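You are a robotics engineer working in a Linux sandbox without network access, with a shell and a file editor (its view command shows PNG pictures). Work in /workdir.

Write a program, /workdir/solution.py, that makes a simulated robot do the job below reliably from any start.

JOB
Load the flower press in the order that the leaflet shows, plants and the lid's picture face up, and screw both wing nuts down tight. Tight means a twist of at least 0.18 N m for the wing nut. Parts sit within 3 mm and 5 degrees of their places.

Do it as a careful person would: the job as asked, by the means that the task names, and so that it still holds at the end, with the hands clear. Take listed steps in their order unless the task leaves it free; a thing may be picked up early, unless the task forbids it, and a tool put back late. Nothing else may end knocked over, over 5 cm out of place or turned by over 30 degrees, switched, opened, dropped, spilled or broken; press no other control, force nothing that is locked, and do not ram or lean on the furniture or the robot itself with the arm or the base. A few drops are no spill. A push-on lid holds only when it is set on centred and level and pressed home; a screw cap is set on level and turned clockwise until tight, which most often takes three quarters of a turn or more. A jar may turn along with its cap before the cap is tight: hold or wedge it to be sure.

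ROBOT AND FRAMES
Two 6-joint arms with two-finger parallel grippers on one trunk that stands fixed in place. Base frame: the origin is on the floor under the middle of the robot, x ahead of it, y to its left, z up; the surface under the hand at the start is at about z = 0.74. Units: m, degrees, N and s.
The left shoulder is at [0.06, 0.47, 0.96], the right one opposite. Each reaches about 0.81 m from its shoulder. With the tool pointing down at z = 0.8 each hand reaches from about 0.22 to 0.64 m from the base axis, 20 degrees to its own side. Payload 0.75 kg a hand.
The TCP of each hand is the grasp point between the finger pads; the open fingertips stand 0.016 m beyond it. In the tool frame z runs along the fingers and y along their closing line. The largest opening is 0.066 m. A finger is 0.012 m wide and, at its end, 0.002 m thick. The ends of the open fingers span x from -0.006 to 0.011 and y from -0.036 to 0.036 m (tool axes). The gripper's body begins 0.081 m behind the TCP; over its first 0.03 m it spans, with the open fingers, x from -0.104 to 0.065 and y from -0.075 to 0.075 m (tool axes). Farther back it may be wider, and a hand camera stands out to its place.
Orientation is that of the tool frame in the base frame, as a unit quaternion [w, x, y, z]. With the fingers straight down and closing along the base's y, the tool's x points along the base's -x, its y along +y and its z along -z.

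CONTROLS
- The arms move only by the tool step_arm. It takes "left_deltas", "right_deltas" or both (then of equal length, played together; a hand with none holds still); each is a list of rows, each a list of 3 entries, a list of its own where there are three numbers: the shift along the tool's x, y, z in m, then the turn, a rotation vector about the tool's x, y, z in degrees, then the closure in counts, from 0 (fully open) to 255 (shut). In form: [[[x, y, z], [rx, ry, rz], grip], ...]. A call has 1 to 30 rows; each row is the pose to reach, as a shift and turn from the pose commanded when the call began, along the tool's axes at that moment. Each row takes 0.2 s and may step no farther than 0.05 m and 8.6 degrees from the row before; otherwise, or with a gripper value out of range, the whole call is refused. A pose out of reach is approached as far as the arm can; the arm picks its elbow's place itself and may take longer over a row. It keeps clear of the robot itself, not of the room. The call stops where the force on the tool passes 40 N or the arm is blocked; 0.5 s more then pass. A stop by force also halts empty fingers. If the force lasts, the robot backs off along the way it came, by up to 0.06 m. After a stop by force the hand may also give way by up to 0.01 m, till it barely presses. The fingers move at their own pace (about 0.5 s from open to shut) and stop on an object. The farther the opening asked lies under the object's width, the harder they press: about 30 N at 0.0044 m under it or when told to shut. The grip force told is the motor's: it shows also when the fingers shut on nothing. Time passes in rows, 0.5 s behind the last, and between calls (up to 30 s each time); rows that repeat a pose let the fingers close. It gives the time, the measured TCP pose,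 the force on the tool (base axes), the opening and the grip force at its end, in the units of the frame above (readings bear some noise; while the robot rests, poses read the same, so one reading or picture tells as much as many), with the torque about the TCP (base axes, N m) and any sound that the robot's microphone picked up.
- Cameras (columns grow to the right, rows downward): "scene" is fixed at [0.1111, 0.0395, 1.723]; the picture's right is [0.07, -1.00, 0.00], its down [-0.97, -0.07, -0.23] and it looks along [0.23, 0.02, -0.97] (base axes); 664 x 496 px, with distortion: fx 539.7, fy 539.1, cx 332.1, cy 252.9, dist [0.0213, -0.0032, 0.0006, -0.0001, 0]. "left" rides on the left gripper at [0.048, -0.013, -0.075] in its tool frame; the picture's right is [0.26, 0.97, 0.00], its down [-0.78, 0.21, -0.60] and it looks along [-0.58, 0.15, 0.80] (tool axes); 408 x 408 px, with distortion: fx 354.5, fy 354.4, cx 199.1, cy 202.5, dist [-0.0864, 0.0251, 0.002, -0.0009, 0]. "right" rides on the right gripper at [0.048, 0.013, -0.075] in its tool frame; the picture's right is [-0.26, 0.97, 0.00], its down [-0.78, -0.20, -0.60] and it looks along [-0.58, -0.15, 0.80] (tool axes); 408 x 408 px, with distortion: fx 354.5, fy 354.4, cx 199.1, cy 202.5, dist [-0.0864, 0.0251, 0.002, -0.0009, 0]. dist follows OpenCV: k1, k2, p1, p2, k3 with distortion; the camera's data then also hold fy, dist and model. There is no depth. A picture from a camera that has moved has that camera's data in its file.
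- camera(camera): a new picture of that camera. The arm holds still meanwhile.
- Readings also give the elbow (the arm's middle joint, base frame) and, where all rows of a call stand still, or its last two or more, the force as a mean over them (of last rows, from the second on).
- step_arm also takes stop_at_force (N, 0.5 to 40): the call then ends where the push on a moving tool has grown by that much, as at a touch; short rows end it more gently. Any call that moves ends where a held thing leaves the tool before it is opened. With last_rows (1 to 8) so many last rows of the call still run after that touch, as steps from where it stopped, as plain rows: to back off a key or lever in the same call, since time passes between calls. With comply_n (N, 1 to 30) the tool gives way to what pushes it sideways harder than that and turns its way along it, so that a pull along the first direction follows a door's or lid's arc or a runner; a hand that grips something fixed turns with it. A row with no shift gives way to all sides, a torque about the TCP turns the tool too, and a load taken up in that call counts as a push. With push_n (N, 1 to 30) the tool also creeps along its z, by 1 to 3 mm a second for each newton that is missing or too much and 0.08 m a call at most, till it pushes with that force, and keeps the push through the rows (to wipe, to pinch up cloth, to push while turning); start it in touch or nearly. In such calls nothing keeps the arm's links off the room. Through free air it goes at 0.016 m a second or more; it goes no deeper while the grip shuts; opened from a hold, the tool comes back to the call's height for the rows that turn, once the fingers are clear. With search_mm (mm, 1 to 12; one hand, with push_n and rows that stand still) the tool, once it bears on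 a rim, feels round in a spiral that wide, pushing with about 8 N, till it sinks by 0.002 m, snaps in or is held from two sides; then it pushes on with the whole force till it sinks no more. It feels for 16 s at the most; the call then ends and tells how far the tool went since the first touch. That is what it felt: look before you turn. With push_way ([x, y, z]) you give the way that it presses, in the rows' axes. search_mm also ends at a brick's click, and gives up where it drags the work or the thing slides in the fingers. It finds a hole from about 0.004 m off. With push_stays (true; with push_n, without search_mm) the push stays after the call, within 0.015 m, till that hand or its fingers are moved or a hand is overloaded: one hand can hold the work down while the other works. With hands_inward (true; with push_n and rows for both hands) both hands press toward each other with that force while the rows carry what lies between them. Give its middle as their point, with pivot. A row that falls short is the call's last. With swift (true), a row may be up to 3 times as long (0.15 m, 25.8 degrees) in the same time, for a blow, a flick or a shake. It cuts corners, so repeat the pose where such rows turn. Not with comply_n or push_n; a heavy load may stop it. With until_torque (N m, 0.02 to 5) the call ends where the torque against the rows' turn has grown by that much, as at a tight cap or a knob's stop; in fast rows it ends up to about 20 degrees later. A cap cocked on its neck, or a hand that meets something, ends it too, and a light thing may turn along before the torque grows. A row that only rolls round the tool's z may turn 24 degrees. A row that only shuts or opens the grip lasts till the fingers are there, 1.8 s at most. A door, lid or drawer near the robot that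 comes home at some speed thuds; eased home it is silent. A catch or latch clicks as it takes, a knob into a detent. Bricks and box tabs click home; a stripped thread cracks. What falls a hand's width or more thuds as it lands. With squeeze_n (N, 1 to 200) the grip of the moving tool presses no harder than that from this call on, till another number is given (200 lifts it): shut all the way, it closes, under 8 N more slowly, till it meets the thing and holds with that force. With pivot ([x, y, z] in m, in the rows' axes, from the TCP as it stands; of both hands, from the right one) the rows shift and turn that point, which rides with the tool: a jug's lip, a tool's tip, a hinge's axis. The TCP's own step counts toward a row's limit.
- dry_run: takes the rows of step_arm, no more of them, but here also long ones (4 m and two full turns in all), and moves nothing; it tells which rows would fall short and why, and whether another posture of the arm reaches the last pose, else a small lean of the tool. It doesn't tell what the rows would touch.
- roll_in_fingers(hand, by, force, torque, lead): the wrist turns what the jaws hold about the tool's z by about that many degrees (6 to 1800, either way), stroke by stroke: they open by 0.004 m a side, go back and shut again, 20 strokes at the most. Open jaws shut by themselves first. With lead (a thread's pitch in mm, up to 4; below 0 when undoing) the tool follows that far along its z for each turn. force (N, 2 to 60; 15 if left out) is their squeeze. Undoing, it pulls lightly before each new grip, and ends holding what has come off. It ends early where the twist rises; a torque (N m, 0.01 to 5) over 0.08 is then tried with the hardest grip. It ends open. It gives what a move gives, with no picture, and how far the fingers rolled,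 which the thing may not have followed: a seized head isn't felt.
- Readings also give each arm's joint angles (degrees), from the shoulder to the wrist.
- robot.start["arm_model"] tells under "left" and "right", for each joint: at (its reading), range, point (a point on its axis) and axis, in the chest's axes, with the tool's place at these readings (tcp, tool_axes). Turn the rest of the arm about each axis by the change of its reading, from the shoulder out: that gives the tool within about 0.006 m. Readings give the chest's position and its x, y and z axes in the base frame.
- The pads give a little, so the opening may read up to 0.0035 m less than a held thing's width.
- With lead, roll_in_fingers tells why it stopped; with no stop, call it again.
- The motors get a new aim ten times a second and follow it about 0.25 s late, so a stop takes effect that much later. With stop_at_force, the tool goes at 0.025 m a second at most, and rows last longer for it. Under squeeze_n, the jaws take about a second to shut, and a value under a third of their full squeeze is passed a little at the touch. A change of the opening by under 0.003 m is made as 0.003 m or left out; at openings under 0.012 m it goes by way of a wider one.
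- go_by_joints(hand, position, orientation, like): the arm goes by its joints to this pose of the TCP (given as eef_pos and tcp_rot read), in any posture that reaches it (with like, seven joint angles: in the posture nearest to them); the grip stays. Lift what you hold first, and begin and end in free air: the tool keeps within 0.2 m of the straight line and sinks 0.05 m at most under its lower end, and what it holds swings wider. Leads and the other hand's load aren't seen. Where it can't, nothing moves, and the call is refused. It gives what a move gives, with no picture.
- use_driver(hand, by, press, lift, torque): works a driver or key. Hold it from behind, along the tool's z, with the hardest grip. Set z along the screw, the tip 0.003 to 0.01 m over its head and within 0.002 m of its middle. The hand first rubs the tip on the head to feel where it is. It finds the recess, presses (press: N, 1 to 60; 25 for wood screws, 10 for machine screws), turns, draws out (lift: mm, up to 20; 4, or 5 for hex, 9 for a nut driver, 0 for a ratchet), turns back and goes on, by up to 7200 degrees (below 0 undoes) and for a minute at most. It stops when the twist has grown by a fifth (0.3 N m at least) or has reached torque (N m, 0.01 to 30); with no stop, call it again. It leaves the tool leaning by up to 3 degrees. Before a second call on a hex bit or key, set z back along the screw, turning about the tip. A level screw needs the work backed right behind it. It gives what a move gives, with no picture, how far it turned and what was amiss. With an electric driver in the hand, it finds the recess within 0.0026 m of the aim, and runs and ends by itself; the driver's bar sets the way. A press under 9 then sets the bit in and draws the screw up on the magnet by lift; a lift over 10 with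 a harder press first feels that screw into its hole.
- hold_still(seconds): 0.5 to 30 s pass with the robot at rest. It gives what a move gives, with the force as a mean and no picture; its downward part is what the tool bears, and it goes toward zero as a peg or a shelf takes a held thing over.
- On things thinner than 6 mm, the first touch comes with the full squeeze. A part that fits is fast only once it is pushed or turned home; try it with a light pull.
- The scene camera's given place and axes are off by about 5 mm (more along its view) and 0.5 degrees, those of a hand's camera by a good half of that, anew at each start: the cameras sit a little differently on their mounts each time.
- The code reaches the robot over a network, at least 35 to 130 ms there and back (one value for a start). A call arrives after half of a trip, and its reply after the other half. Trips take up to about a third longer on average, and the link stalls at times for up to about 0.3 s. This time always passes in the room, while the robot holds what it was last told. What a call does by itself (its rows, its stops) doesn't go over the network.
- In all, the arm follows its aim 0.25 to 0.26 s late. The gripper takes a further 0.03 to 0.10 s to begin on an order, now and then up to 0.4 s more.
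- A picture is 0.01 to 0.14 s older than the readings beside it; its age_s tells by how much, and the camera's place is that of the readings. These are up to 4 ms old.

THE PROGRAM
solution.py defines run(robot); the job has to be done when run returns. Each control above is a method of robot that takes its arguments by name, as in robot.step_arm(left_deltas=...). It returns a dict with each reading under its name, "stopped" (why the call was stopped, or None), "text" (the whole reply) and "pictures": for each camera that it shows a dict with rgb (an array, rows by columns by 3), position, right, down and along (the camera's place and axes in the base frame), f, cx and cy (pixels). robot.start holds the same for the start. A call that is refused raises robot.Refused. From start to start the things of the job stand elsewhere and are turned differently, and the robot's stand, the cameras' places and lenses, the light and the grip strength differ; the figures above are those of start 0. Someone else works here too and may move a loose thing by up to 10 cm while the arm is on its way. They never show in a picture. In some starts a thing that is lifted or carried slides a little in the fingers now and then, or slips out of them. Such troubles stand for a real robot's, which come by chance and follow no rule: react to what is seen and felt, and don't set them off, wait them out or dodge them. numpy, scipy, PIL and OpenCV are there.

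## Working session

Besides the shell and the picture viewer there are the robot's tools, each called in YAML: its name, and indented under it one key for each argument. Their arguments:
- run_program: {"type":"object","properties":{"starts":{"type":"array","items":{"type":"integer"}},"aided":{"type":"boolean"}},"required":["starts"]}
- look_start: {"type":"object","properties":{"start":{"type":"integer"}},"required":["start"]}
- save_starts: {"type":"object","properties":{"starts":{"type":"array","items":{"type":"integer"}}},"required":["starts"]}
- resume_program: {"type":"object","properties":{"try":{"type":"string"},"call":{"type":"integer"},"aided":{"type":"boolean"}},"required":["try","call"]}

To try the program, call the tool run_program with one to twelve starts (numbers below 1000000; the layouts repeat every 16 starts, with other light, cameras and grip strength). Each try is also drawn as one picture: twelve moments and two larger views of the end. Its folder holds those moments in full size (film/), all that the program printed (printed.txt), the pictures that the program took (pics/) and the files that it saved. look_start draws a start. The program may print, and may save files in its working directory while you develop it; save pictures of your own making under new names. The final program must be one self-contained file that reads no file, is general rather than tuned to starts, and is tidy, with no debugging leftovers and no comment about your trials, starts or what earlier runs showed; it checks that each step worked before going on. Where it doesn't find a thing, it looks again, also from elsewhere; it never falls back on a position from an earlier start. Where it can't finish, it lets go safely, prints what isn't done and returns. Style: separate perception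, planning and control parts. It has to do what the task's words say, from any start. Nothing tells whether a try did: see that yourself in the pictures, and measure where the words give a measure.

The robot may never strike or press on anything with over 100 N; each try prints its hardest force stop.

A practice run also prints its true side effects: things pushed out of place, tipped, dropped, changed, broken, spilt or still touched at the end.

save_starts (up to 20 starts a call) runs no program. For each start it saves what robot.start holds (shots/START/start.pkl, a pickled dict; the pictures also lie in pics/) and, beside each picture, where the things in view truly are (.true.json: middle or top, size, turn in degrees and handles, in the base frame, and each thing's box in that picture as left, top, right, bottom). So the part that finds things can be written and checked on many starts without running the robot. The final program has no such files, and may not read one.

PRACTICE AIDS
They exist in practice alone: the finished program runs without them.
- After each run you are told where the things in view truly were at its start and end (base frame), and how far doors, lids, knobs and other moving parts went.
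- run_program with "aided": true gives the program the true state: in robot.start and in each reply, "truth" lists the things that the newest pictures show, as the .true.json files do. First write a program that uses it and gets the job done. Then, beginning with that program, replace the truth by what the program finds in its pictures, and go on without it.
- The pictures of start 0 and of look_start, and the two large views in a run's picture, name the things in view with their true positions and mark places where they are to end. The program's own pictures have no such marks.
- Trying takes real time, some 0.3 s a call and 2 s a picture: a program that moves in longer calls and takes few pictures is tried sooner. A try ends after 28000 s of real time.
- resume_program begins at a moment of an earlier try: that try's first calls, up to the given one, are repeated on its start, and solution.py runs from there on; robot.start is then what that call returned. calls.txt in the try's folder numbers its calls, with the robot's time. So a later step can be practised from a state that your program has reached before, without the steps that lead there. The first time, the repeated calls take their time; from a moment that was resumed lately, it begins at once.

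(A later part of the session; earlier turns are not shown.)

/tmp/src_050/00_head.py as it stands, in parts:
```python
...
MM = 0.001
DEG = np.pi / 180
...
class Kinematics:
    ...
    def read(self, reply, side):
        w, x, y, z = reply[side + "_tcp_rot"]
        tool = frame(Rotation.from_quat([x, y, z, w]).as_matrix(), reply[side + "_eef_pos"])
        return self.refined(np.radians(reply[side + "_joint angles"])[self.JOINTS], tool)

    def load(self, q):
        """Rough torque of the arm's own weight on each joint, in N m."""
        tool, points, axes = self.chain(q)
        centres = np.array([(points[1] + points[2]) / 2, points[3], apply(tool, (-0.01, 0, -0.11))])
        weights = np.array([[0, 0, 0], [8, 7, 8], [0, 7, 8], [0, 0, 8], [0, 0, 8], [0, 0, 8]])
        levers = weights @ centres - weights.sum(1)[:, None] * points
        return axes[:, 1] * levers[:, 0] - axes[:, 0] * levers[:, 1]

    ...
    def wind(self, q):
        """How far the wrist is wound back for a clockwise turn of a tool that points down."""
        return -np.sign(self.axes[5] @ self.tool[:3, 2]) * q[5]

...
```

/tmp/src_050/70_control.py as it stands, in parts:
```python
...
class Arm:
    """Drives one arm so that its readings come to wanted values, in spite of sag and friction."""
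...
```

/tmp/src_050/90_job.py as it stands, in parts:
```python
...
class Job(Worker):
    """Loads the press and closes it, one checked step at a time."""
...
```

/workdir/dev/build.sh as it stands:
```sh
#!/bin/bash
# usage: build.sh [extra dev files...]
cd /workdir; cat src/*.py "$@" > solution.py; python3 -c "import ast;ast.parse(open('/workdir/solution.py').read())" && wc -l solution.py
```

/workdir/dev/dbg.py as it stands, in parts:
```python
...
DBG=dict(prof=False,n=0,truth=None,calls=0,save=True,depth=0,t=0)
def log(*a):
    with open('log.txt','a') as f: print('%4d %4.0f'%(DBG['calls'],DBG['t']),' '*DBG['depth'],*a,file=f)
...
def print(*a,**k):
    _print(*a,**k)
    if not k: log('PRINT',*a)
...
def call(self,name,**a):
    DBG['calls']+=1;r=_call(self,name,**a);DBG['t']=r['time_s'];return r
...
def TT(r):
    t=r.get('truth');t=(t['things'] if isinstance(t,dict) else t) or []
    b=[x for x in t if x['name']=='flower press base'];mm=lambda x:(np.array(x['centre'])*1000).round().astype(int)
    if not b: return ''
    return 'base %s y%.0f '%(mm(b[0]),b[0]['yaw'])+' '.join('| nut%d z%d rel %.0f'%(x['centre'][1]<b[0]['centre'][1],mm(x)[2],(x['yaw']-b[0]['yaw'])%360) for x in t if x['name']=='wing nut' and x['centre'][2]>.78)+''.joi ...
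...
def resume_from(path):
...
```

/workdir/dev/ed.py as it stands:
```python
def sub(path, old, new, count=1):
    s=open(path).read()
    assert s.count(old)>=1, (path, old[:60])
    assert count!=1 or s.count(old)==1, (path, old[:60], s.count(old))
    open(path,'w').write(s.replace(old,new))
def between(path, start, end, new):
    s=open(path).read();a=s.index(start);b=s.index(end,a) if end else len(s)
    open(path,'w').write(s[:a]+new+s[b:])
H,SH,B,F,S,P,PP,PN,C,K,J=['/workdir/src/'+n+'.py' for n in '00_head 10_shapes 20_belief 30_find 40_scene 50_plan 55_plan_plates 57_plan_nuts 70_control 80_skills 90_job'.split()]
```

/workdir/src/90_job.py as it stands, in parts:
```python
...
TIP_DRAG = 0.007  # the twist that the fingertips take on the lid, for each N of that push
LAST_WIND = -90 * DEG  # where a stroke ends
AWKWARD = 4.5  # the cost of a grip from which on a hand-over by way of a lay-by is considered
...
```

```bash
cd /workdir; grep -v "pic " runs/051_start134/log.txt | cut -c1-200 | head -80; grep -n "AT \|SEAT\|LOAD" runs/050_start134/log.txt | cut -c1-150 | head -40
```

```text
 732    0  SCREW_DOWN 0 left -inf
 733 1652    SENT n24 wind 39 gap 65.8 tip [487.3 254.4 833.8] [4.1, -2.7, -1.5] -0.03 base [503 220 769] y-102 | nut1 z798 rel 354 | nut0 z796 rel 179 | board [455 206] y-90
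 734 1655    SENT n12 wind 76 gap 65.8 tip [521.2 280.6 833.2] [2.2, -1.6, -0.5] -0.05 base [503 220 769] y-102 | nut1 z798 rel 354 | nut0 z796 rel 179 | board [455 206] y-90
 735 1656    SENT n3 wind 76 gap 25.8 tip [521.5 281.1 833.5] [3.7, -1.6, -0.5] -0.01 base [503 220 769] y-102 | nut1 z798 rel 354 | nut0 z796 rel 179 | board [455 206] y-90
 737 1656      vs base[-1  1  0] y0 t0/0
 738 1658    SENT n5 wind 77 gap 25.8 tip [520.4 279.6 809.2] [-0.6, 0.9, 0.3] -0.06 base [503 220 769] y-102 | nut1 z798 rel 354 | nut0 z796 rel 179 | board [455 206] y-90
 739 1658      vs base[-1  1  0] y0 t0/0
 740 1660    SENT n5 wind 77 gap 25.8 tip [520.4 280.1 794.7] [1.1, 0.6, 1.7] -0.06 base [503 220 769] y-102 | nut1 z798 rel 354 | nut0 z796 rel 179 | board [455 206] y-90
 741 1662    SENT n3 wind 76 gap 25.8 tip [519.9 279.9 789.5] [-0.3, -0.1, 1.2] 0.05 base [503 220 769] y-102 | nut1 z798 rel 354 | nut0 z796 rel 179 | board [455 206] y-90
 743 1663    SENT n3 wind 76 gap 22.0 tip [519.1 279.3 789. ] [-0.7, -0.2, 0.3] 0.0 base [503 220 769] y-102 | nut1 z798 rel 354 | nut0 z796 rel 179 | board [455 206] y-90
 744 1664    SENT n3 wind 76 gap 21.7 tip [518.3 279.5 786.8] [0.7, 0.1, 5.6] -0.02 base [503 220 769] y-102 | nut1 z798 rel 354 | nut0 z796 rel 179 | board [455 206] y-90
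 744 1664      bear 12 z786.8 [0.7, 0.1, 5.6] base [503 220 769] y-102 | nut1 z798 rel 354 | nut0 z796 rel 179 | board [455 206] y-90
 745 1666    SENT n3 wind 76 gap 22.0 tip [518.2 279.6 786.7] [0.2, 0.4, 7.9] 0.0 base [503 220 769] y-102 | nut1 z798 rel 354 | nut0 z796 rel 179 | board [455 206] y-90
 745 1666      bear 12 z786.7 [0.2, 0.4, 7.9] base [503 220 769] y-102 | nut1 z798 rel 354 | nut0 z796 rel 179 | board [455 206] y-90
 746 1667    SENT n3 wind 76 gap 22.0 tip [518.3 279.5 786.4] [2.1, -0.5, 9.3] -0.04 base [503 220 769] y-102 | nut1 z798 rel 354 | nut0 z796 rel 179 | board [455 206] y-90
 746 1667      bear 12 z786.4 [2.1, -0.5, 9.3] base [503 220 769] y-102 | nut1 z798 rel 354 | nut0 z796 rel 179 | board [455 206] y-90
 747 1668    SENT n3 wind 76 gap 13.9 tip [518.1 279.4 786.4] [0.6, -1.0, 9.6] 0.09 base [501 221 769] y-101 | nut1 z798 rel 354 | nut0 z796 rel 178 | board [455 206] y-90
 747 1668    STROKE 
 747 1668      twist 0.09 wind 76 gap 13.9 z786.4 [0.6, -1.0, 9.6] base [501 221 769] y-101 | nut1 z798 rel 354 | nut0 z796 rel 178 | board [455 206] y-90
 748 1673      SENT n19 wind 13 gap 13.9 tip [517.6 280.1 785.9] [1.0, -0.4, 14.9] 0.08 base [501 221 769] y-101 | nut1 z798 rel 354 | nut0 z796 rel 114 | board [455 206] y-90
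 748 1673      twist 0.08 wind 13 gap 13.9 z785.9 [1.0, -0.4, 14.9] base [501 221 769] y-101 | nut1 z798 rel 354 | nut0 z796 rel 114 | board [455 206] y-90
 749 1677      SENT n19 wind -51 gap 13.9 tip [518.3 280.4 785.6] [2.3, 0.6, 13.9] 0.12 base [501 221 769] y-102 | nut1 z798 rel 355 | nut0 z796 rel 49 | board [455 206] y-90
 749 1677      twist 0.12 wind -51 gap 13.9 z785.6 [2.3, 0.6, 13.9] base [501 221 769] y-102 | nut1 z798 rel 355 | nut0 z796 rel 49 | board [455 206] y-90
 750 1680      SENT n12 wind -90 gap 13.9 tip [518.8 280.4 785.6] [1.3, -0.1, 11.5] 0.12 base [501 221 769] y-102 | nut1 z798 rel 354 | nut0 z796 rel 11 | board [455 206] y-90
 750 1680      twist 0.12 wind -90 gap 13.9 z785.6 [1.3, -0.1, 11.5] base [501 221 769] y-102 | nut1 z798 rel 354 | nut0 z796 rel 11 | board [455 206] y-90
 750 1680    -> False
 751 1682    SENT n3 wind -90 gap 21.7 tip [518.5 280.2 785.7] [2.2, 0.1, 10.3] 0.03 base [500 222 769] y-101 | nut1 z798 rel 354 | nut0 z796 rel 11 | board [455 206] y-90
 752 1683    SENT n3 wind -90 gap 22.0 tip [517.2 280.7 790.3] [0.2, 0.3, -1.8] 0.05 base [500 222 769] y-100 | nut1 z798 rel 354 | nut0 z796 rel 22 | board [455 206] y-90
 753 1684    SENT n3 wind -90 gap 56.0 tip [519.4 279.7 792.1] [0.7, -0.2, -1.3] -0.02 base [501 222 769] y-100 | nut1 z798 rel 354 | nut0 z796 rel 34 | board [455 206] y-90
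 754 1686    SENT n3 wind -70 gap 56.0 tip [520.2 280.6 792.2] [-2.4, 1.2, 0.0] -0.02 base [502 222 769] y-99 | nut1 z798 rel 354 | nut0 z796 rel 48 | board [455 206] y-90
 756 1687    SENT n3 wind -49 gap 56.0 tip [520.1 279.3 792. ] [-2.5, 1.2, 0.4] -0.02 base [502 222 769] y-98 | nut1 z798 rel 354 | nut0 z796 rel 61 | board [455 206] y-90
 758 1689    SENT n3 wind -29 gap 56.0 tip [519.7 280.3 791.4] [-3.4, 2.0, 0.8] -0.05 base [503 222 769] y-97 | nut1 z798 rel 354 | nut0 z796 rel 71 | board [455 206] y-90
 760 1690    SENT n3 wind -8 gap 56.0 tip [519.4 280.2 791.3] [-4.0, 0.7, 0.3] -0.02 base [504 222 769] y-97 | nut1 z798 rel 354 | nut0 z796 rel 80 | board [455 206] y-90
 762 1691    SENT n3 wind 12 gap 56.0 tip [520.3 279.4 791.5] [0.8, 0.0, 0.2] -0.04 base [504 222 769] y-96 | nut1 z798 rel 354 | nut0 z796 rel 93 | board [455 206] y-90
 764 1693    SENT n3 wind 32 gap 56.0 tip [520.1 279.3 790. ] [3.1, -1.3, -1.7] -0.05 base [504 222 769] y-96 | nut1 z798 rel 355 | nut0 z796 rel 106 | board [455 206] y-90
 766 1694    SENT n3 wind 53 gap 56.0 tip [521.  279.  789.3] [4.2, -1.6, -1.7] -0.06 base [505 221 769] y-95 | nut1 z798 rel 354 | nut0 z796 rel 112 | board [455 206] y-90
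 768 1696    SENT n3 wind 73 gap 56.0 tip [520.1 279.7 789.4] [3.5, -1.9, -0.4] -0.03 base [505 221 769] y-95 | nut1 z798 rel 354 | nut0 z796 rel 117 | board [455 206] y-90
 770 1697    SENT n3 wind 88 gap 56.0 tip [519.9 280.9 789.1] [2.5, -1.2, -0.4] -0.05 base [505 221 769] y-95 | nut1 z798 rel 354 | nut0 z796 rel 122 | board [455 206] y-90
 772 1698    SENT n1 wind 88 gap 56.0 tip [520.  280.8 789.2] [1.8, -1.1, -1.1] -0.04 base [505 221 769] y-95 | nut1 z798 rel 354 | nut0 z796 rel 126 | board [455 206] y-90
 774 1698    !! stop
 774 1698  PRINT Trying again, as stop
 774 1698  RECOVER
 775 1700    SENT n3 wind 88 gap 65.8 tip [520.1 280.7 789.3] [2.4, -1.2, -1.9] -0.05 base [505 221 769] y-95 | nut1 z798 rel 354 | nut0 z796 rel 137 | board [455 206] y-90
 776 1702    SENT n8 wind 87 gap 65.8 tip [520.6 280.4 839.2] [-0.1, -0.3, -2.0] -0.01 base [505 221 769] y-95 | nut1 z798 rel 354 | nut0 z796 rel 145 | board [455 206] y-90
 777 1703    SENT n3 wind 87 gap 65.8 tip [520.8 280.3 839.7] [0.1, -0.9, -1.8] -0.01 base [505 221 769] y-95 | nut1 z798 rel 354 | nut0 z796 rel 147 | board [455 206] y-90
 778 1704    SENT n3 wind -0 gap 65.8 tip [ 212.9 -483.   986.6] [1.6, -1.4, -0.4] -0.02 base [505 221 769] y-95 | nut1 z798 rel 354 | nut0 z796 rel 147 | board [455 206] y-90
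 779 1707    SENT n8 wind -1 gap 65.8 tip [ 214.3 -481.8 1034.5] [-0.5, -0.8, -1.3] 0.04 base [505 221 769] y-95 | nut1 z798 rel 354 | nut0 z796 rel 147 | board [455 206] y-90
 780 1708    SENT n3 wind -1 gap 65.8 tip [ 214.5 -481.8 1034.7] [-1.3, 0.0, -1.1] 0.03 base [505 221 769] y-95 | nut1 z798 rel 354 | nut0 z796 rel 147 | board [455 206] y-90
 781 1714  SENT n24 wind 3 gap 65.8 tip [230.5 453.9 991.3] [1.8, -0.9, 0.2] 0.03 base [505 221 769] y-95 | nut1 z798 rel 354 | nut0 z796 rel 147 | board [455 206] y-90
 782 1715  SENT n4 wind -0 gap 65.8 tip [218.4 457.1 989.1] [2.1, -0.4, 0.8] 0.03 base [505 221 769] y-95 | nut1 z798 rel 354 | nut0 z796 rel 147 | board [455 206] y-90
 783 1717  SENT n5 wind 0 gap 65.8 tip [ 216.4 -485.   989.3] [1.4, 1.3, 0.6] -0.01 base [505 221 769] y-95 | nut1 z798 rel 354 | nut0 z796 rel 147 | board [455 206] y-90
 783 1717  PRINT The press is loaded and both wing nuts are tight.
 783 1717  PRINT calls 783 robot s 1717 real s 164 cpu 4
23:  23   66  LOAD grip(left w56 lean0 x0 c0.9)->[507 189 762] t0 lean0 card@[421 305 759] t0
45:  48  141    AT [-1.2 -1.4  3.3 -1.2 -1.4  3.7]
49:  51  144    AT [-0.5 -0.  -3.6 -0.5 -0.4 -3.1]
53:  56  151    SEAT card@[510 188 762] t0
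55:  56  151  LOAD grip(left w56 lean0 x0 c0.9)->[510 188 764] t0 lean0 pansy@[331  75 757] t0
78:  84  204    AT [-0.5 -0.9  3.4 -0.5 -0.6  3.3]
82:  87  206    AT [ 0.9  0.4 -4.1  0.9  0.7 -4.3]
86:  92  213    SEAT pansy@[512 187 764] t0
88:  92  213  LOAD grip(left w56 lean0 x0 c1.0)->[512 188 768] t0 lean0 card@[332 305 759] t0
109: 121  266    AT [-0.9 -1.1  3.  -0.9 -1.7  3.3]
113: 124  269    AT [ 0.4  0.7 -4.   0.4  0.2 -3.3]
117: 129  275    SEAT card@[515 185 768] t0
119: 129  275  LOAD grip(left w56 lean0 x0 c1.0)->[514 186 770] t0 lean0 fern@[419  75 757] t0
140: 155  325    AT [-0.6 -1.5  3.1 -0.6 -1.   3.6]
144: 158  327    AT [ 0.9  0.1 -3.5  0.9  0.6 -3. ]
148: 163  334    SEAT fern@[517 184 770] t0
150: 163  334  LOAD grip(left w56 lean8 x0 c1.1)->[516 185 774] t0 lean8 card@[592 304 759] t0
174: 194  399    AT [-0.3 -0.8  3.9 -0.3 -1.   4. ]
178: 197  402    AT [ 1.1  0.  -3.5  1.1  0.  -3.5]
182: 202  408    SEAT card@[519 182 774] t0
212: 252  529  LOAD grip(left w56 lean0 x0 c1.0)->[518 184 786] t0 lean0 lid@[422 304 767] t0
234: 276  586    AT [-1.  -1.1  3.  -1.  -1.5  2.9]
238: 279  589    AT [ 0.3  0.6 -3.3  0.3  0.  -3.2]
242: 284  596    SEAT lid@[521 181 786] t0
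357: 452  996    AT [-0.6 -1.3  3.4]
500: 628 1402    AT [-0.7 -0.4  3.1]
```

```bash
cd /workdir; grep -n "def wind" -B2 -A12 src/00_head.py; grep -n "def comfortable" -A14 src/00_head.py; grep -n "def posture" -A24 src/00_head.py src/20_belief.py | head -80; python3 - <<'E'
import pickle,glob
s=pickle.load(open(sorted(glob.glob('shots/*/start.pkl'))[0],'rb'))
for j in s['arm_model']['left']['joints'] if 'joints' in s['arm_model']['left'] else s['arm_model']['left'].items(): print(j)
E
```

```text
199-        return q
200-
201:    def wind(self, q):
202-        """How far the wrist is wound back for a clockwise turn of a tool that points down."""
203-        return -np.sign(self.axes[5] @ self.tool[:3, 2]) * q[5]
204-
205-    def strain(self, q):
206-        """How awkward a posture is: a nearly straight arm is unsteady, and a wrist near its limits is short of room."""
207-        return (35 * DEG / (q[2] - self.big_zero[2])) ** 2 + (20 * DEG / q[4]) ** 2 + (q[5] / (150 * DEG)) ** 4
208-
209-    def comfortable(self, q, margin=0.0):
210-        """Whether a posture keeps clear of the joints' limits, of full stretch and of a straight wrist."""
211-        room = margin * DEG * np.array([2, 1, 5, 5, 5, 8])
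212-        inside = np.all(q > self.limits[0] + room) and np.all(q < self.limits[1] - room)
213-        bent = q[2] - self.big_zero[2] > 16 * DEG + room[2] and q[4] > 12 * DEG + room[4]
209:    def comfortable(self, q, margin=0.0):
210-        """Whether a posture keeps clear of the joints' limits, of full stretch and of a straight wrist."""
211-        room = margin * DEG * np.array([2, 1, 5, 5, 5, 8])
212-        inside = np.all(q > self.limits[0] + room) and np.all(q < self.limits[1] - room)
213-        bent = q[2] - self.big_zero[2] > 16 * DEG + room[2] and q[4] > 12 * DEG + room[4]
214-        return bool(inside and bent and abs(q[3]) < 125 * DEG - room[3])
src/00_head.py:186:    def posture(self, tool):
src/00_head.py-187-        """Joint angles for a tool pose, elbow up and wrist bent down; limits are not looked at."""
src/00_head.py-188-        q = self.zero.copy()
src/00_head.py-189-        q[:3] = self.big_zero + self._big_joints(apply(tool, self.wrist_in_tool))
src/00_head.py-190-        rest = tool[:3, :3] @ self.tool[:3, :3].T
src/00_head.py-191-        for axis, angle in zip(self.axes[:3], q - self.zero):
src/00_head.py-192-            rest = rotation(-axis * angle) @ rest
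src/00_head.py-193-        roll, pitch, spin = self.axes[3:]
src/00_head.py-194-        bend = angle_about(pitch, roll, spin)
src/00_head.py-195-        by_pitch = np.sign(bend) * np.arccos(np.clip(roll @ rest @ spin, -1, 1)) - bend
src/00_head.py-196-        by_roll = angle_about(roll, rotation(pitch * by_pitch) @ spin, rest @ spin)
src/00_head.py-197-        rest = rotation(-pitch * by_pitch) @ rotation(-roll * by_roll) @ rest
src/00_head.py-198-        q[3:] = wrapped(q[3:] + [by_roll, by_pitch, angle_about(spin, pitch, rest @ pitch)])
src/00_head.py-199-        return q
src/00_head.py-200-
src/00_head.py-201-    def wind(self, q):
src/00_head.py-202-        """How far the wrist is wound back for a clockwise turn of a tool that points down."""
src/00_head.py-203-        return -np.sign(self.axes[5] @ self.tool[:3, 2]) * q[5]
src/00_head.py-204-
src/00_head.py-205-    def strain(self, q):
src/00_head.py-206-        """How awkward a posture is: a nearly straight arm is unsteady, and a wrist near its limits is short of room."""
src/00_head.py-207-        return (35 * DEG / (q[2] - self.big_zero[2])) ** 2 + (20 * DEG / q[4]) ** 2 + (q[5] / (150 * DEG)) ** 4
src/00_head.py-208-
src/00_head.py-209-    def comfortable(self, q, margin=0.0):
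src/00_head.py-210-        """Whether a posture keeps clear of the joints' limits, of full stretch and of a straight wrist."""
--
src/20_belief.py:84:    def posture(self, tool, margin=0.0):
src/20_belief.py-85-        """The readings at which the tool truly has this pose, or None where the arm cannot work."""
src/20_belief.py-86-        state = self.belief.mean
src/20_belief.py-87-        goal = inverse(self.true_stand()) @ nudged(tool, -state[self.stray])
src/20_belief.py-88-        if self.kinematics.stretch(goal) > 0.998:
src/20_belief.py-89-            return None
src/20_belief.py-90-        true = self.kinematics.posture(goal)
src/20_belief.py-91-        q = true - state[self.offsets] - state[self.give] * self.kinematics.load(true)
src/20_belief.py-92-        return q if self.kinematics.comfortable(q, margin) else None
src/20_belief.py-93-
src/20_belief.py-94-    def parts(self, q=None, gap=None):
src/20_belief.py-95-        q = self.q if q is None else q
src/20_belief.py-96-        links = [(solid, self.true_stand() @ pose) for solid, pose in link_parts(self.kinematics, self.true_joints(q))]
src/20_belief.py-97-        return gripper_parts(self.pose(q), self.gap if gap is None else gap) + links
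src/20_belief.py-98-
src/20_belief.py-99-
src/20_belief.py-100-class Thing:
src/20_belief.py-101-    """A camera or a body. Its pose is an uncertain twist of an anchor, in the room or on its holder."""
src/20_belief.py-102-
src/20_belief.py-103-    def __init__(self, belief, anchor, deviations=None, holder=None, shape=None, kind=None):
src/20_belief.py-104-        self.belief, self.anchor, self.holder, self.shape, self.kind = belief, anchor, holder, shape, kind
src/20_belief.py-105-        self.own = belief.add([] if deviations is None else deviations)
src/20_belief.py-106-
src/20_belief.py-107-    def index(self):
src/20_belief.py-108-        return np.r_[self.own, self.holder.index()] if self.holder else self.own
('at', [41.93, 13.09, 0.0, 82.04, -0.04, 86.14, 41.74])
('range', [[-175.0, 175.0], [-104.0, 70.0], [0.0, 0.0], [2.0, 178.0], [-175.0, 175.0], [-105.0, 126.0], [-175.0, 175.0]])
('point', [[0.06, 0.47, -0.048], [0.06, 0.47, 0.0], [0.06, 0.47, 0.0], [0.1537, 0.3859, 0.2787], [0.3019, 0.2527, 0.2609], [0.376, 0.1862, 0.2519], [0.3743, 0.1878, 0.1472]])
('axis', [[0.0, 0.0, -1.0], [0.6682, 0.744, 0.0], [0.0, 0.0, 0.0], [0.6682, 0.744, 0.0], [-0.741, 0.6655, 0.0893], [0.6683, 0.7439, 0.0006], [0.016, -0.0152, 0.9998]])
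('slides', [False, False, False, False, False, False, False])
('tcp', [0.3729, 0.1892, 0.0522])
('tool_axes', [[-0.9999, 0.0025, 0.0153], [0.0027, 0.9999, 0.0152], [-0.0152, 0.0152, -0.9998]])
```

```bash
cd /workdir; export OMP_NUM_THREADS=1; python3 - <<'E'
exec(open('dev/ed.py').read())
sub(J,"LAST_WIND = -90 * DEG  # where a stroke ends","LAST_WIND = -150 * DEG  # where a stroke ends")
E
cat > dev/r.py <<'E'
resume_from('/workdir/runs/050_start134/s0732.pkl')
_sd=Job.screw_down
def _screw(self,*a):
    _sd(self,*a)
    for i in range(4):
        r=self.rig.robot.camera(camera='scene');DBG['calls']+=1;log('WAIT',TT(r));self.rig.call('hold_still',seconds=5)
Job.screw_down=_screw
_s3=Arm.send
def _send3(self,poses,**o):
    try: return _s3(self,poses,**o)
    finally: log('SENT n%d wind %.0f gap %.1f'%(len(poses),self.wind()/DEG,self.hand.gap/MM),TT(self.rig.reply))
Arm.send=_send3
E
dev/build.sh dev/dbg.py dev/r.py
```

```text
2919 solution.py
```

resume_program:
  try: "050_start134"
  call: 732
  aided: true

```text
start 134: the program ran to its end; ended at 2193 s after 290 calls; force stops 0; side effects: none; picture: runs/052_start134/film.png
truly, at the start (base frame, m): flower press base middle [0.505, 0.205, 0.769], turned -90.0 degrees; corrugated card middle [0.33, 0.32, 0.757], turned -89.0 degrees; pansy blotter middle [0.33, 0.09, 0.756], turned -91.0 degrees; corrugated card middle [0.418, 0.32, 0.757], turned -91.0 degrees; fern blotter middle [0.418, 0.09, 0.756], turned -89.0 degrees; corrugated card middle [0.59, 0.32, 0.757], turned -89.0 degrees; flower press lid middle [0.59, 0.09, 0.761], turned -91.0 degrees; wing nut middle [0.514, 0.338, 0.753], turned -130.0 degrees; wing nut middle [0.446, -0.043, 0.747], turned 105.0 degrees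; flower press board middle [0.455, 0.205, 0.747], turned -90.0 degrees; flower press leaflet middle [0.74, 0.205, 0.873], turned -90.0 degrees
truly, at the end (base frame, m): flower press base middle [0.504, 0.204, 0.769], turned -90.0 degrees; corrugated card middle [0.504, 0.203, 0.766], turned -90.0 degrees; pansy blotter middle [0.504, 0.204, 0.763], turned -90.0 degrees; corrugated card middle [0.503, 0.203, 0.76], turned -90.0 degrees; fern blotter middle [0.504, 0.203, 0.769], turned -90.0 degrees; corrugated card middle [0.504, 0.204, 0.772], turned -90.0 degrees; flower press lid middle [0.504, 0.205, 0.78], turned -89.0 degrees; wing nut middle [0.504, 0.128, 0.796], turned -8.0 degrees; wing nut middle [0.504, 0.28, 0.796], turned -127.0 degrees; flower press board middle [0.455, 0.206, 0.747], turned -90.0 degrees
The press is loaded and both wing nuts are tight.
calls 1022 robot s 2193 real s 1716 cpu 34
```

```bash
cd /workdir; grep -v "pic \|  vs \|bear " runs/052_start134/log.txt | cut -c1-170 | awk '/SENT/{k=$0; sub(/.*base/,"",k); if(k==p) next; p=k} {print}' | head -150
```

```text
 732    0  SCREW_DOWN 0 left -inf
 733 1652    SENT n24 wind 39 gap 65.8 base [503 220 769] y-102 | nut1 z798 rel 354 | nut0 z796 rel 179 | board [455 206] y-90
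 744 1665    SENT n3 wind 77 gap 22.0 base [503 220 769] y-102 | nut1 z798 rel 354 | nut0 z796 rel 178 | board [455 206] y-90
 747 1669    SENT n3 wind 77 gap 13.9 base [503 221 769] y-101 | nut1 z798 rel 354 | nut0 z796 rel 178 | board [455 206] y-90
 747 1669    STROKE 
 747 1669      twist -0.01 wind 77 gap 13.9 z786.6 [-1.2, -0.3, 10.9] base [503 221 769] y-101 | nut1 z798 rel 354 | nut0 z796 rel 178 | board [455 206] y-90
 748 1675      SENT n19 wind 14 gap 13.9 base [503 221 769] y-101 | nut1 z798 rel 354 | nut0 z796 rel 114 | board [455 206] y-90
 748 1675      twist 0.12 wind 14 gap 13.9 z786.0 [0.0, -0.6, 12.3] base [503 221 769] y-101 | nut1 z798 rel 354 | nut0 z796 rel 114 | board [455 206] y-90
 749 1680      SENT n19 wind -50 gap 13.9 base [503 221 769] y-101 | nut1 z798 rel 354 | nut0 z796 rel 49 | board [455 206] y-90
 749 1680      twist 0.10 wind -50 gap 13.9 z785.8 [-1.6, -1.6, 13.2] base [503 221 769] y-101 | nut1 z798 rel 354 | nut0 z796 rel 49 | board [455 206] y-90
 750 1684      SENT n19 wind -116 gap 13.9 base [503 221 769] y-102 | nut1 z798 rel 355 | nut0 z796 rel 345 | board [455 206] y-90
 750 1684      twist 0.09 wind -116 gap 13.9 z785.6 [-0.1, -0.6, 13.7] base [503 221 769] y-102 | nut1 z798 rel 355 | nut0 z796 rel 345 | board [455 206] y-90
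 751 1686      TEXT stopped in row 9 (left hand): the torque grew by the amount asked; the commanded pose is now the measured one
 751 1686      SENT n11 wind -143 gap 13.9 base [499 221 769] y-105 | nut1 z798 rel 354 | nut0 z796 rel 325 | board [455 206] y-90
 751 1686      TIGHTEN 
 753 1689        SENT n3 wind -142 gap 13.9 base [499 221 769] y-105 | nut1 z798 rel 354 | nut0 z795 rel 325 | board [455 206] y-90
 757 1694        SENT n4 wind -145 gap 13.9 base [499 221 769] y-105 | nut1 z798 rel 354 | nut0 z795 rel 322 | board [455 206] y-90
 757 1694        twist 0.36 wind -145 gap 13.9 z785.5 [2.2, -1.6, 24.2] base [499 221 769] y-105 | nut1 z798 rel 354 | nut0 z795 rel 322 | board [455 206] y-90
 758 1695        SENT n3 wind -147 gap 13.9 base [498 221 769] y-106 | nut1 z798 rel 355 | nut0 z795 rel 323 | board [455 206] y-90
 758 1695        twist 0.41 wind -147 gap 13.9 z785.5 [0.8, -0.4, 23.3] base [498 221 769] y-106 | nut1 z798 rel 355 | nut0 z795 rel 323 | board [455 206] y-90
 759 1697        SENT n3 wind -149 gap 14.2 base [496 222 769] y-107 | nut1 z798 rel 354 | nut0 z795 rel 323 | board [455 206] y-90
 759 1697        twist 0.46 wind -149 gap 14.2 z785.5 [1.8, -1.7, 25.8] base [496 222 769] y-107 | nut1 z798 rel 354 | nut0 z795 rel 323 | board [455 206] y-90
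 760 1698        SENT n3 wind -149 gap 14.2 base [495 222 769] y-107 | nut1 z798 rel 354 | nut0 z795 rel 322 | board [455 206] y-90
 760 1698        twist 0.44 wind -149 gap 14.2 z785.5 [1.1, -0.3, 26.7] base [495 222 769] y-107 | nut1 z798 rel 354 | nut0 z795 rel 322 | board [455 206] y-90
 761 1699        SENT n3 wind -151 gap 14.2 base [493 222 769] y-108 | nut1 z798 rel 354 | nut0 z795 rel 322 | board [455 206] y-90
 761 1699        twist 0.52 wind -151 gap 14.2 z785.6 [1.1, -1.2, 25.7] base [493 222 769] y-108 | nut1 z798 rel 354 | nut0 z795 rel 322 | board [455 206] y-90
 762 1700        twist 0.57 wind -151 gap 14.2 z785.6 [1.6, -0.5, 27.9] base [493 222 769] y-108 | nut1 z798 rel 354 | nut0 z795 rel 322 | board [455 206] y-90
 763 1701        SENT n2 wind -150 gap 14.2 base [493 222 769] y-108 | nut1 z798 rel 354 | nut0 z796 rel 322 | board [455 206] y-90
 763 1701      -> True
 763 1701    -> True
 764 1703    SENT n3 wind -150 gap 21.2 base [493 222 769] y-108 | nut1 z798 rel 354 | nut0 z796 rel 323 | board [455 206] y-90
 765 1704    SENT n3 wind -150 gap 21.2 base [493 222 769] y-108 | nut1 z798 rel 354 | nut0 z796 rel 324 | board [455 206] y-90
 766 1706    SENT n3 wind -149 gap 56.0 base [493 223 769] y-108 | nut1 z798 rel 354 | nut0 z796 rel 325 | board [455 206] y-90
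 769 1715    SENT n24 wind -80 gap 66.1 base [493 223 769] y-108 | nut1 z798 rel 354 | nut0 z796 rel 326 | board [455 206] y-90
 772 1716    FIND_PRESS 
 772 1716    -> True
 773 1716  WAIT base [493 223 769] y-108 | nut1 z798 rel 354 | nut0 z796 rel 326 | board [455 206] y-90
 775 1723  WAIT base [493 223 769] y-108 | nut1 z798 rel 354 | nut0 z796 rel 327 | board [455 206] y-90
 777 1729  WAIT base [493 223 769] y-108 | nut1 z798 rel 354 | nut0 z796 rel 328 | board [455 206] y-90
 779 1734  WAIT base [493 223 769] y-108 | nut1 z798 rel 354 | nut0 z796 rel 328 | board [455 206] y-90
 780 1740  SLIDE_PRESS [-10.   0.   0.]
 781 1745    SENT n20 wind -74 gap 66.1 base [498 221 769] y-104 | nut1 z798 rel 354 | nut0 z796 rel 343 | board [455 206] y-90
 782 1747    SENT n3 wind -74 gap 66.1 base [499 221 769] y-104 | nut1 z798 rel 354 | nut0 z796 rel 347 | board [455 206] y-90
 784 1747    _SEARCH base@[495 208 758] t0 [494.2 208.3 758. ] 
 784 1747      FIND_PRESS 
 784 1747      -> True
 784 1747    -> True
 785 1750    SENT n5 wind -72 gap 66.1 base [504 220 769] y-99 | nut1 z798 rel 354 | board [455 206] y-90
 786 1750    _SEARCH base@[500 207 758] t0 [500.5 207.2 758. ] 
 786 1750      FIND_PRESS 
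 786 1750      -> True
 786 1750    -> True
 787 1754    SENT n6 wind -68 gap 66.1 base [507 219 769] y-96 | nut1 z798 rel 354 | board [455 206] y-90
 788 1755    SENT n3 wind -68 gap 66.1 base [508 219 769] y-95 | nut1 z798 rel 354 | board [455 206] y-90
 790 1757    SENT n3 wind -68 gap 55.7 base [505 219 769] y-96 | nut1 z798 rel 354 | board [455 206] y-90
 791 1759    SENT n4 wind -59 gap 55.7 base [504 221 769] y-87 | nut1 z798 rel 354 | board [455 206] y-90
 792 1760    SENT n3 wind -58 gap 55.7 base [507 215 769] y-87 | nut1 z798 rel 354 | board [455 206] y-90
 793 1761    SENT n2 wind -58 gap 55.7 base [507 214 769] y-87 | nut1 z798 rel 354 | board [455 206] y-90
 796 1764    SENT n2 wind -58 gap 55.7 base [506 212 769] y-88 | nut1 z798 rel 354 | board [455 206] y-90
 797 1766    SENT n3 wind -58 gap 65.5 base [506 212 769] y-87 | nut1 z798 rel 354 | board [455 206] y-90
 798 1768    SENT n8 wind -59 gap 65.5 base [508 212 769] y-85 | nut1 z798 rel 354 | board [455 206] y-90
 799 1772    SENT n16 wind -45 gap 65.5 base [509 211 769] y-83 | nut1 z798 rel 354 | board [455 206] y-90
 801 1772    FIND_PRESS 
 801 1772    -> True
 801 1772  SCREW_DOWN 1 left -inf
 802 1779    SENT n24 wind 25 gap 65.5 base [509 211 769] y-82 | nut1 z798 rel 354 | nut0 z796 rel 61 | board [455 206] y-90
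 803 1785    SENT n24 wind 107 gap 65.5 base [510 211 769] y-80 | nut1 z798 rel 354 | nut0 z796 rel 68 | board [455 206] y-90
 804 1787    SENT n7 wind 108 gap 65.5 base [510 211 769] y-80 | nut1 z798 rel 354 | nut0 z796 rel 72 | board [455 206] y-90
 805 1788    SENT n3 wind 108 gap 25.5 base [510 211 769] y-79 | nut1 z798 rel 354 | nut0 z796 rel 74 | board [455 206] y-90
 808 1791    SENT n5 wind 110 gap 25.5 base [510 211 769] y-79 | nut1 z798 rel 354 | nut0 z796 rel 78 | board [455 206] y-90
 810 1793    SENT n5 wind 110 gap 25.5 base [510 211 769] y-78 | nut1 z798 rel 354 | nut0 z796 rel 78 | board [455 206] y-90
 811 1794    SENT n4 wind 110 gap 25.5 base [510 211 769] y-78 | nut1 z798 rel 354 | nut0 z796 rel 79 | board [455 206] y-90
 813 1796    SENT n3 wind 110 gap 21.5 base [510 211 769] y-78 | nut1 z798 rel 354 | nut0 z796 rel 83 | board [455 206] y-90
 814 1797    SENT n3 wind 110 gap 21.5 base [510 211 769] y-78 | nut1 z798 rel 354 | nut0 z796 rel 85 | board [455 206] y-90
 816 1800    SENT n3 wind 110 gap 13.9 base [508 211 769] y-78 | nut1 z798 rel 354 | nut0 z796 rel 84 | board [455 206] y-90
 816 1800    STROKE 
 816 1800      twist -0.02 wind 110 gap 13.9 z786.5 [0.0, -0.3, 9.6] base [508 211 769] y-78 | nut1 z798 rel 354 | nut0 z796 rel 84 | board [455 206] y-90
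 817 1807      SENT n19 wind 46 gap 13.9 base [508 211 769] y-78 | nut1 z797 rel 289 | nut0 z796 rel 85 | board [455 206] y-90
 817 1807      twist 0.10 wind 46 gap 13.9 z786.3 [1.1, -0.3, 11.3] base [508 211 769] y-78 | nut1 z797 rel 289 | nut0 z796 rel 85 | board [455 206] y-90
 818 1812      SENT n19 wind -18 gap 13.9 base [508 211 769] y-78 | nut1 z797 rel 225 | nut0 z796 rel 84 | board [455 206] y-90
 818 1812      twist 0.11 wind -18 gap 13.9 z786.2 [-0.7, -0.2, 11.3] base [508 211 769] y-78 | nut1 z797 rel 225 | nut0 z796 rel 84 | board [455 206] y-90
 819 1816      SENT n19 wind -83 gap 13.9 base [509 211 769] y-78 | nut1 z797 rel 160 | nut0 z796 rel 84 | board [455 206] y-90
 819 1816      twist 0.11 wind -83 gap 13.9 z786.1 [2.1, -0.5, 10.5] base [509 211 769] y-78 | nut1 z797 rel 160 | nut0 z796 rel 84 | board [455 206] y-90
 820 1821      SENT n19 wind -149 gap 13.9 base [509 211 769] y-78 | nut1 z797 rel 95 | nut0 z796 rel 84 | board [455 206] y-90
 820 1821      twist 0.11 wind -149 gap 13.9 z785.9 [3.7, -1.0, 12.7] base [509 211 769] y-78 | nut1 z797 rel 95 | nut0 z796 rel 84 | board [455 206] y-90
 820 1821    -> False
 821 1822    SENT n3 wind -149 gap 21.7 base [509 213 769] y-79 | nut1 z797 rel 96 | nut0 z796 rel 85 | board [455 206] y-90
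 822 1824    SENT n3 wind -149 gap 22.0 base [508 213 769] y-79 | nut1 z797 rel 96 | nut0 z796 rel 87 | board [455 206] y-90
 823 1825    SENT n3 wind -149 gap 56.0 base [508 213 769] y-79 | nut1 z797 rel 96 | nut0 z796 rel 88 | board [455 206] y-90
 824 1830    SENT n24 wind 17 gap 56.0 base [508 213 769] y-79 | nut1 z797 rel 96 | nut0 z796 rel 92 | board [455 206] y-90
 825 1832    SENT n4 wind 31 gap 56.0 base [508 213 769] y-79 | nut1 z797 rel 96 | nut0 z796 rel 95 | board [455 206] y-90
 826 1832    _SEARCH nut@[526 121 788] t0 [525.7 120.6 787.6] 
 826 1832    -> True
 827 1834    SENT n3 wind 31 gap 56.0 base [508 213 769] y-79 | nut1 z797 rel 96 | nut0 z796 rel 98 | board [455 206] y-90
 828 1835    SENT n2 wind 31 gap 56.0 base [508 213 769] y-79 | nut1 z797 rel 96 | nut0 z796 rel 100 | board [455 206] y-90
 829 1836    SENT n2 wind 31 gap 56.0 base [508 213 769] y-79 | nut1 z797 rel 96 | nut0 z796 rel 102 | board [455 206] y-90
 831 1838    SENT n3 wind 31 gap 22.0 base [508 213 769] y-78 | nut1 z797 rel 95 | nut0 z796 rel 101 | board [455 206] y-90
 832 1840    SENT n3 wind 31 gap 21.7 base [508 213 769] y-79 | nut1 z797 rel 96 | nut0 z796 rel 102 | board [455 206] y-90
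 836 1845    SENT n3 wind 31 gap 13.9 base [508 214 769] y-79 | nut1 z797 rel 96 | nut0 z796 rel 102 | board [455 206] y-90
 836 1845    STROKE 
 836 1845      twist 0.00 wind 31 gap 13.9 z786.6 [3.3, -2.8, 13.4] base [508 214 769] y-79 | nut1 z797 rel 96 | nut0 z796 rel 102 | board [455 206] y-90
 837 1852      SENT n19 wind -33 gap 13.9 base [508 215 769] y-79 | nut1 z797 rel 31 | nut0 z796 rel 102 | board [455 206] y-90
 837 1852      twist 0.11 wind -33 gap 13.9 z786.2 [2.5, -2.3, 12.0] base [508 215 769] y-79 | nut1 z797 rel 31 | nut0 z796 rel 102 | board [455 206] y-90
 838 1856      SENT n19 wind -97 gap 13.9 base [508 215 769] y-79 | nut1 z797 rel 327 | nut0 z796 rel 102 | board [455 206] y-90
 838 1856      twist 0.09 wind -97 gap 13.9 z786.3 [3.8, -1.6, 11.7] base [508 215 769] y-79 | nut1 z797 rel 327 | nut0 z796 rel 102 | board [455 206] y-90
 839 1860      SENT n16 wind -150 gap 13.9 base [508 215 769] y-79 | nut1 z796 rel 274 | nut0 z796 rel 102 | board [455 206] y-90
 839 1860      twist 0.12 wind -150 gap 13.9 z786.0 [3.5, -2.6, 11.3] base [508 215 769] y-79 | nut1 z796 rel 274 | nut0 z796 rel 102 | board [455 206] y-90
 839 1860    -> False
 840 1861    SENT n3 wind -150 gap 22.0 base [508 213 769] y-79 | nut1 z796 rel 274 | nut0 z796 rel 101 | board [455 206] y-90
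 841 1863    SENT n3 wind -150 gap 22.0 base [508 214 769] y-79 | nut1 z796 rel 279 | nut0 z796 rel 105 | board [455 206] y-90
 842 1864    SENT n3 wind -150 gap 56.0 base [508 214 769] y-78 | nut1 z796 rel 288 | nut0 z796 rel 109 | board [455 206] y-90
 843 1870    SENT n24 wind 16 gap 56.0 base [508 214 769] y-78 | nut1 z797 rel 291 | nut0 z796 rel 113 | board [455 206] y-90
 845 1871    _SEARCH nut@[525 125 787] t0 [525.2 124.6 787.1] 
 845 1871    -> True
 848 1876    SENT n3 wind 48 gap 21.7 base [509 214 769] y-78 | nut1 z796 rel 291 | nut0 z796 rel 113 | board [455 206] y-90
 851 1880    SENT n3 wind 48 gap 13.9 base [508 215 769] y-78 | nut1 z796 rel 291 | nut0 z796 rel 113 | board [455 206] y-90
 851 1880    STROKE 
 851 1880      twist -0.05 wind 48 gap 13.9 z786.5 [-2.3, 0.3, 9.4] base [508 215 769] y-78 | nut1 z796 rel 291 | nut0 z796 rel 113 | board [455 206] y-90
 852 1887      SENT n19 wind -16 gap 13.9 base [508 216 769] y-78 | nut1 z796 rel 227 | nut0 z796 rel 113 | board [455 206] y-90
 852 1887      twist 0.09 wind -16 gap 13.9 z786.3 [-1.2, -0.1, 11.9] base [508 216 769] y-78 | nut1 z796 rel 227 | nut0 z796 rel 113 | board [455 206] y-90
 853 1891      SENT n19 wind -81 gap 13.9 base [509 215 769] y-78 | nut1 z796 rel 162 | nut0 z796 rel 113 | board [455 206] y-90
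 853 1891      twist 0.13 wind -81 gap 13.9 z786.0 [0.2, -1.1, 13.0] base [509 215 769] y-78 | nut1 z796 rel 162 | nut0 z796 rel 113 | board [455 206] y-90
 854 1896      SENT n19 wind -145 gap 13.9 base [510 215 769] y-78 | nut1 z796 rel 98 | nut0 z796 rel 113 | board [455 206] y-90
 854 1896      twist 0.12 wind -145 gap 13.9 z786.0 [-0.3, 0.5, 9.6] base [510 215 769] y-78 | nut1 z796 rel 98 | nut0 z796 rel 113 | board [455 206] y-90
 855 1897      SENT n4 wind -150 gap 13.9 base [510 215 769] y-78 | nut1 z796 rel 93 | nut0 z796 rel 113 | board [455 206] y-90
 855 1897      twist 0.12 wind -150 gap 13.9 z786.0 [-2.7, 1.0, 12.0] base [510 215 769] y-78 | nut1 z796 rel 93 | nut0 z796 rel 113 | board [455 206] y-90
 855 1897    -> False
 856 1898    SENT n3 wind -150 gap 22.0 base [510 214 769] y-78 | nut1 z796 rel 93 | nut0 z796 rel 113 | board [455 206] y-90
 861 1908    _SEARCH nut@[526 125 787] t0 [526.4 125.1 786.6] 
 861 1908    -> True
 868 1917    SENT n3 wind 30 gap 13.9 base [511 214 769] y-79 | nut1 z796 rel 94 | nut0 z796 rel 113 | board [455 206] y-90
 868 1917    STROKE 
 868 1917      twist -0.03 wind 30 gap 13.9 z786.1 [2.1, -0.4, 10.4] base [511 214 769] y-79 | nut1 z796 rel 94 | nut0 z796 rel 113 | board [455 206] y-90
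 869 1920      TEXT stopped in row 5 (left hand): the torque grew by the amount asked; the commanded pose is now the measured one
 869 1920      SENT n19 wind 17 gap 13.9 base [510 214 769] y-78 | nut1 z796 rel 82 | nut0 z796 rel 112 | board [455 206] y-90
 869 1920      TIGHTEN 
 870 1921        SENT n3 wind 17 gap 13.9 base [510 214 769] y-78 | nut1 z796 rel 82 | nut0 z796 rel 113 | board [455 206] y-90
 874 1926        SENT n4 wind 14 gap 13.9 base [510 214 769] y-78 | nut1 z796 rel 81 | nut0 z796 rel 112 | board [455 206] y-90
 874 1926        twist 0.33 wind 14 gap 13.9 z786.2 [-1.4, 0.3, 21.8] base [510 214 769] y-78 | nut1 z796 rel 81 | nut0 z796 rel 112 | board [455 206] y-90
 875 1927        SENT n3 wind 11 gap 14.2 base [510 214 769] y-79 | nut1 z796 rel 82 | nut0 z796 rel 113 | board [455 206] y-90
 875 1927        twist 0.43 wind 11 gap 14.2 z786.1 [2.3, -2.3, 28.2] base [510 214 769] y-79 | nut1 z796 rel 82 | nut0 z796 rel 113 | board [455 206] y-90
 876 1929        SENT n3 wind 10 gap 14.2 base [511 215 769] y-79 | nut1 z796 rel 81 | nut0 z796 rel 113 | board [455 206] y-90
 876 1929        twist 0.44 wind 10 gap 14.2 z786.1 [-1.5, 0.4, 24.1] base [511 215 769] y-79 | nut1 z796 rel 81 | nut0 z796 rel 113 | board [455 206] y-90
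 877 1930        SENT n3 wind 9 gap 14.2 base [512 215 769] y-80 | nut1 z796 rel 82 | nut0 z796 rel 113 | board [455 206] y-90
 877 1930        twist 0.46 wind 9 gap 14.2 z786.1 [2.6, -1.4, 26.7] base [512 215 769] y-80 | nut1 z796 rel 82 | nut0 z796 rel 113 | board [455 206] y-90
 878 1931      -> True
 878 1931    -> True
 886 1945    FIND_PRESS 
 886 1945    -> True
 887 1945  WAIT base [512 215 769] y-80 | nut1 z796 rel 82 | nut0 z796 rel 113 | board [455 206] y-90
```

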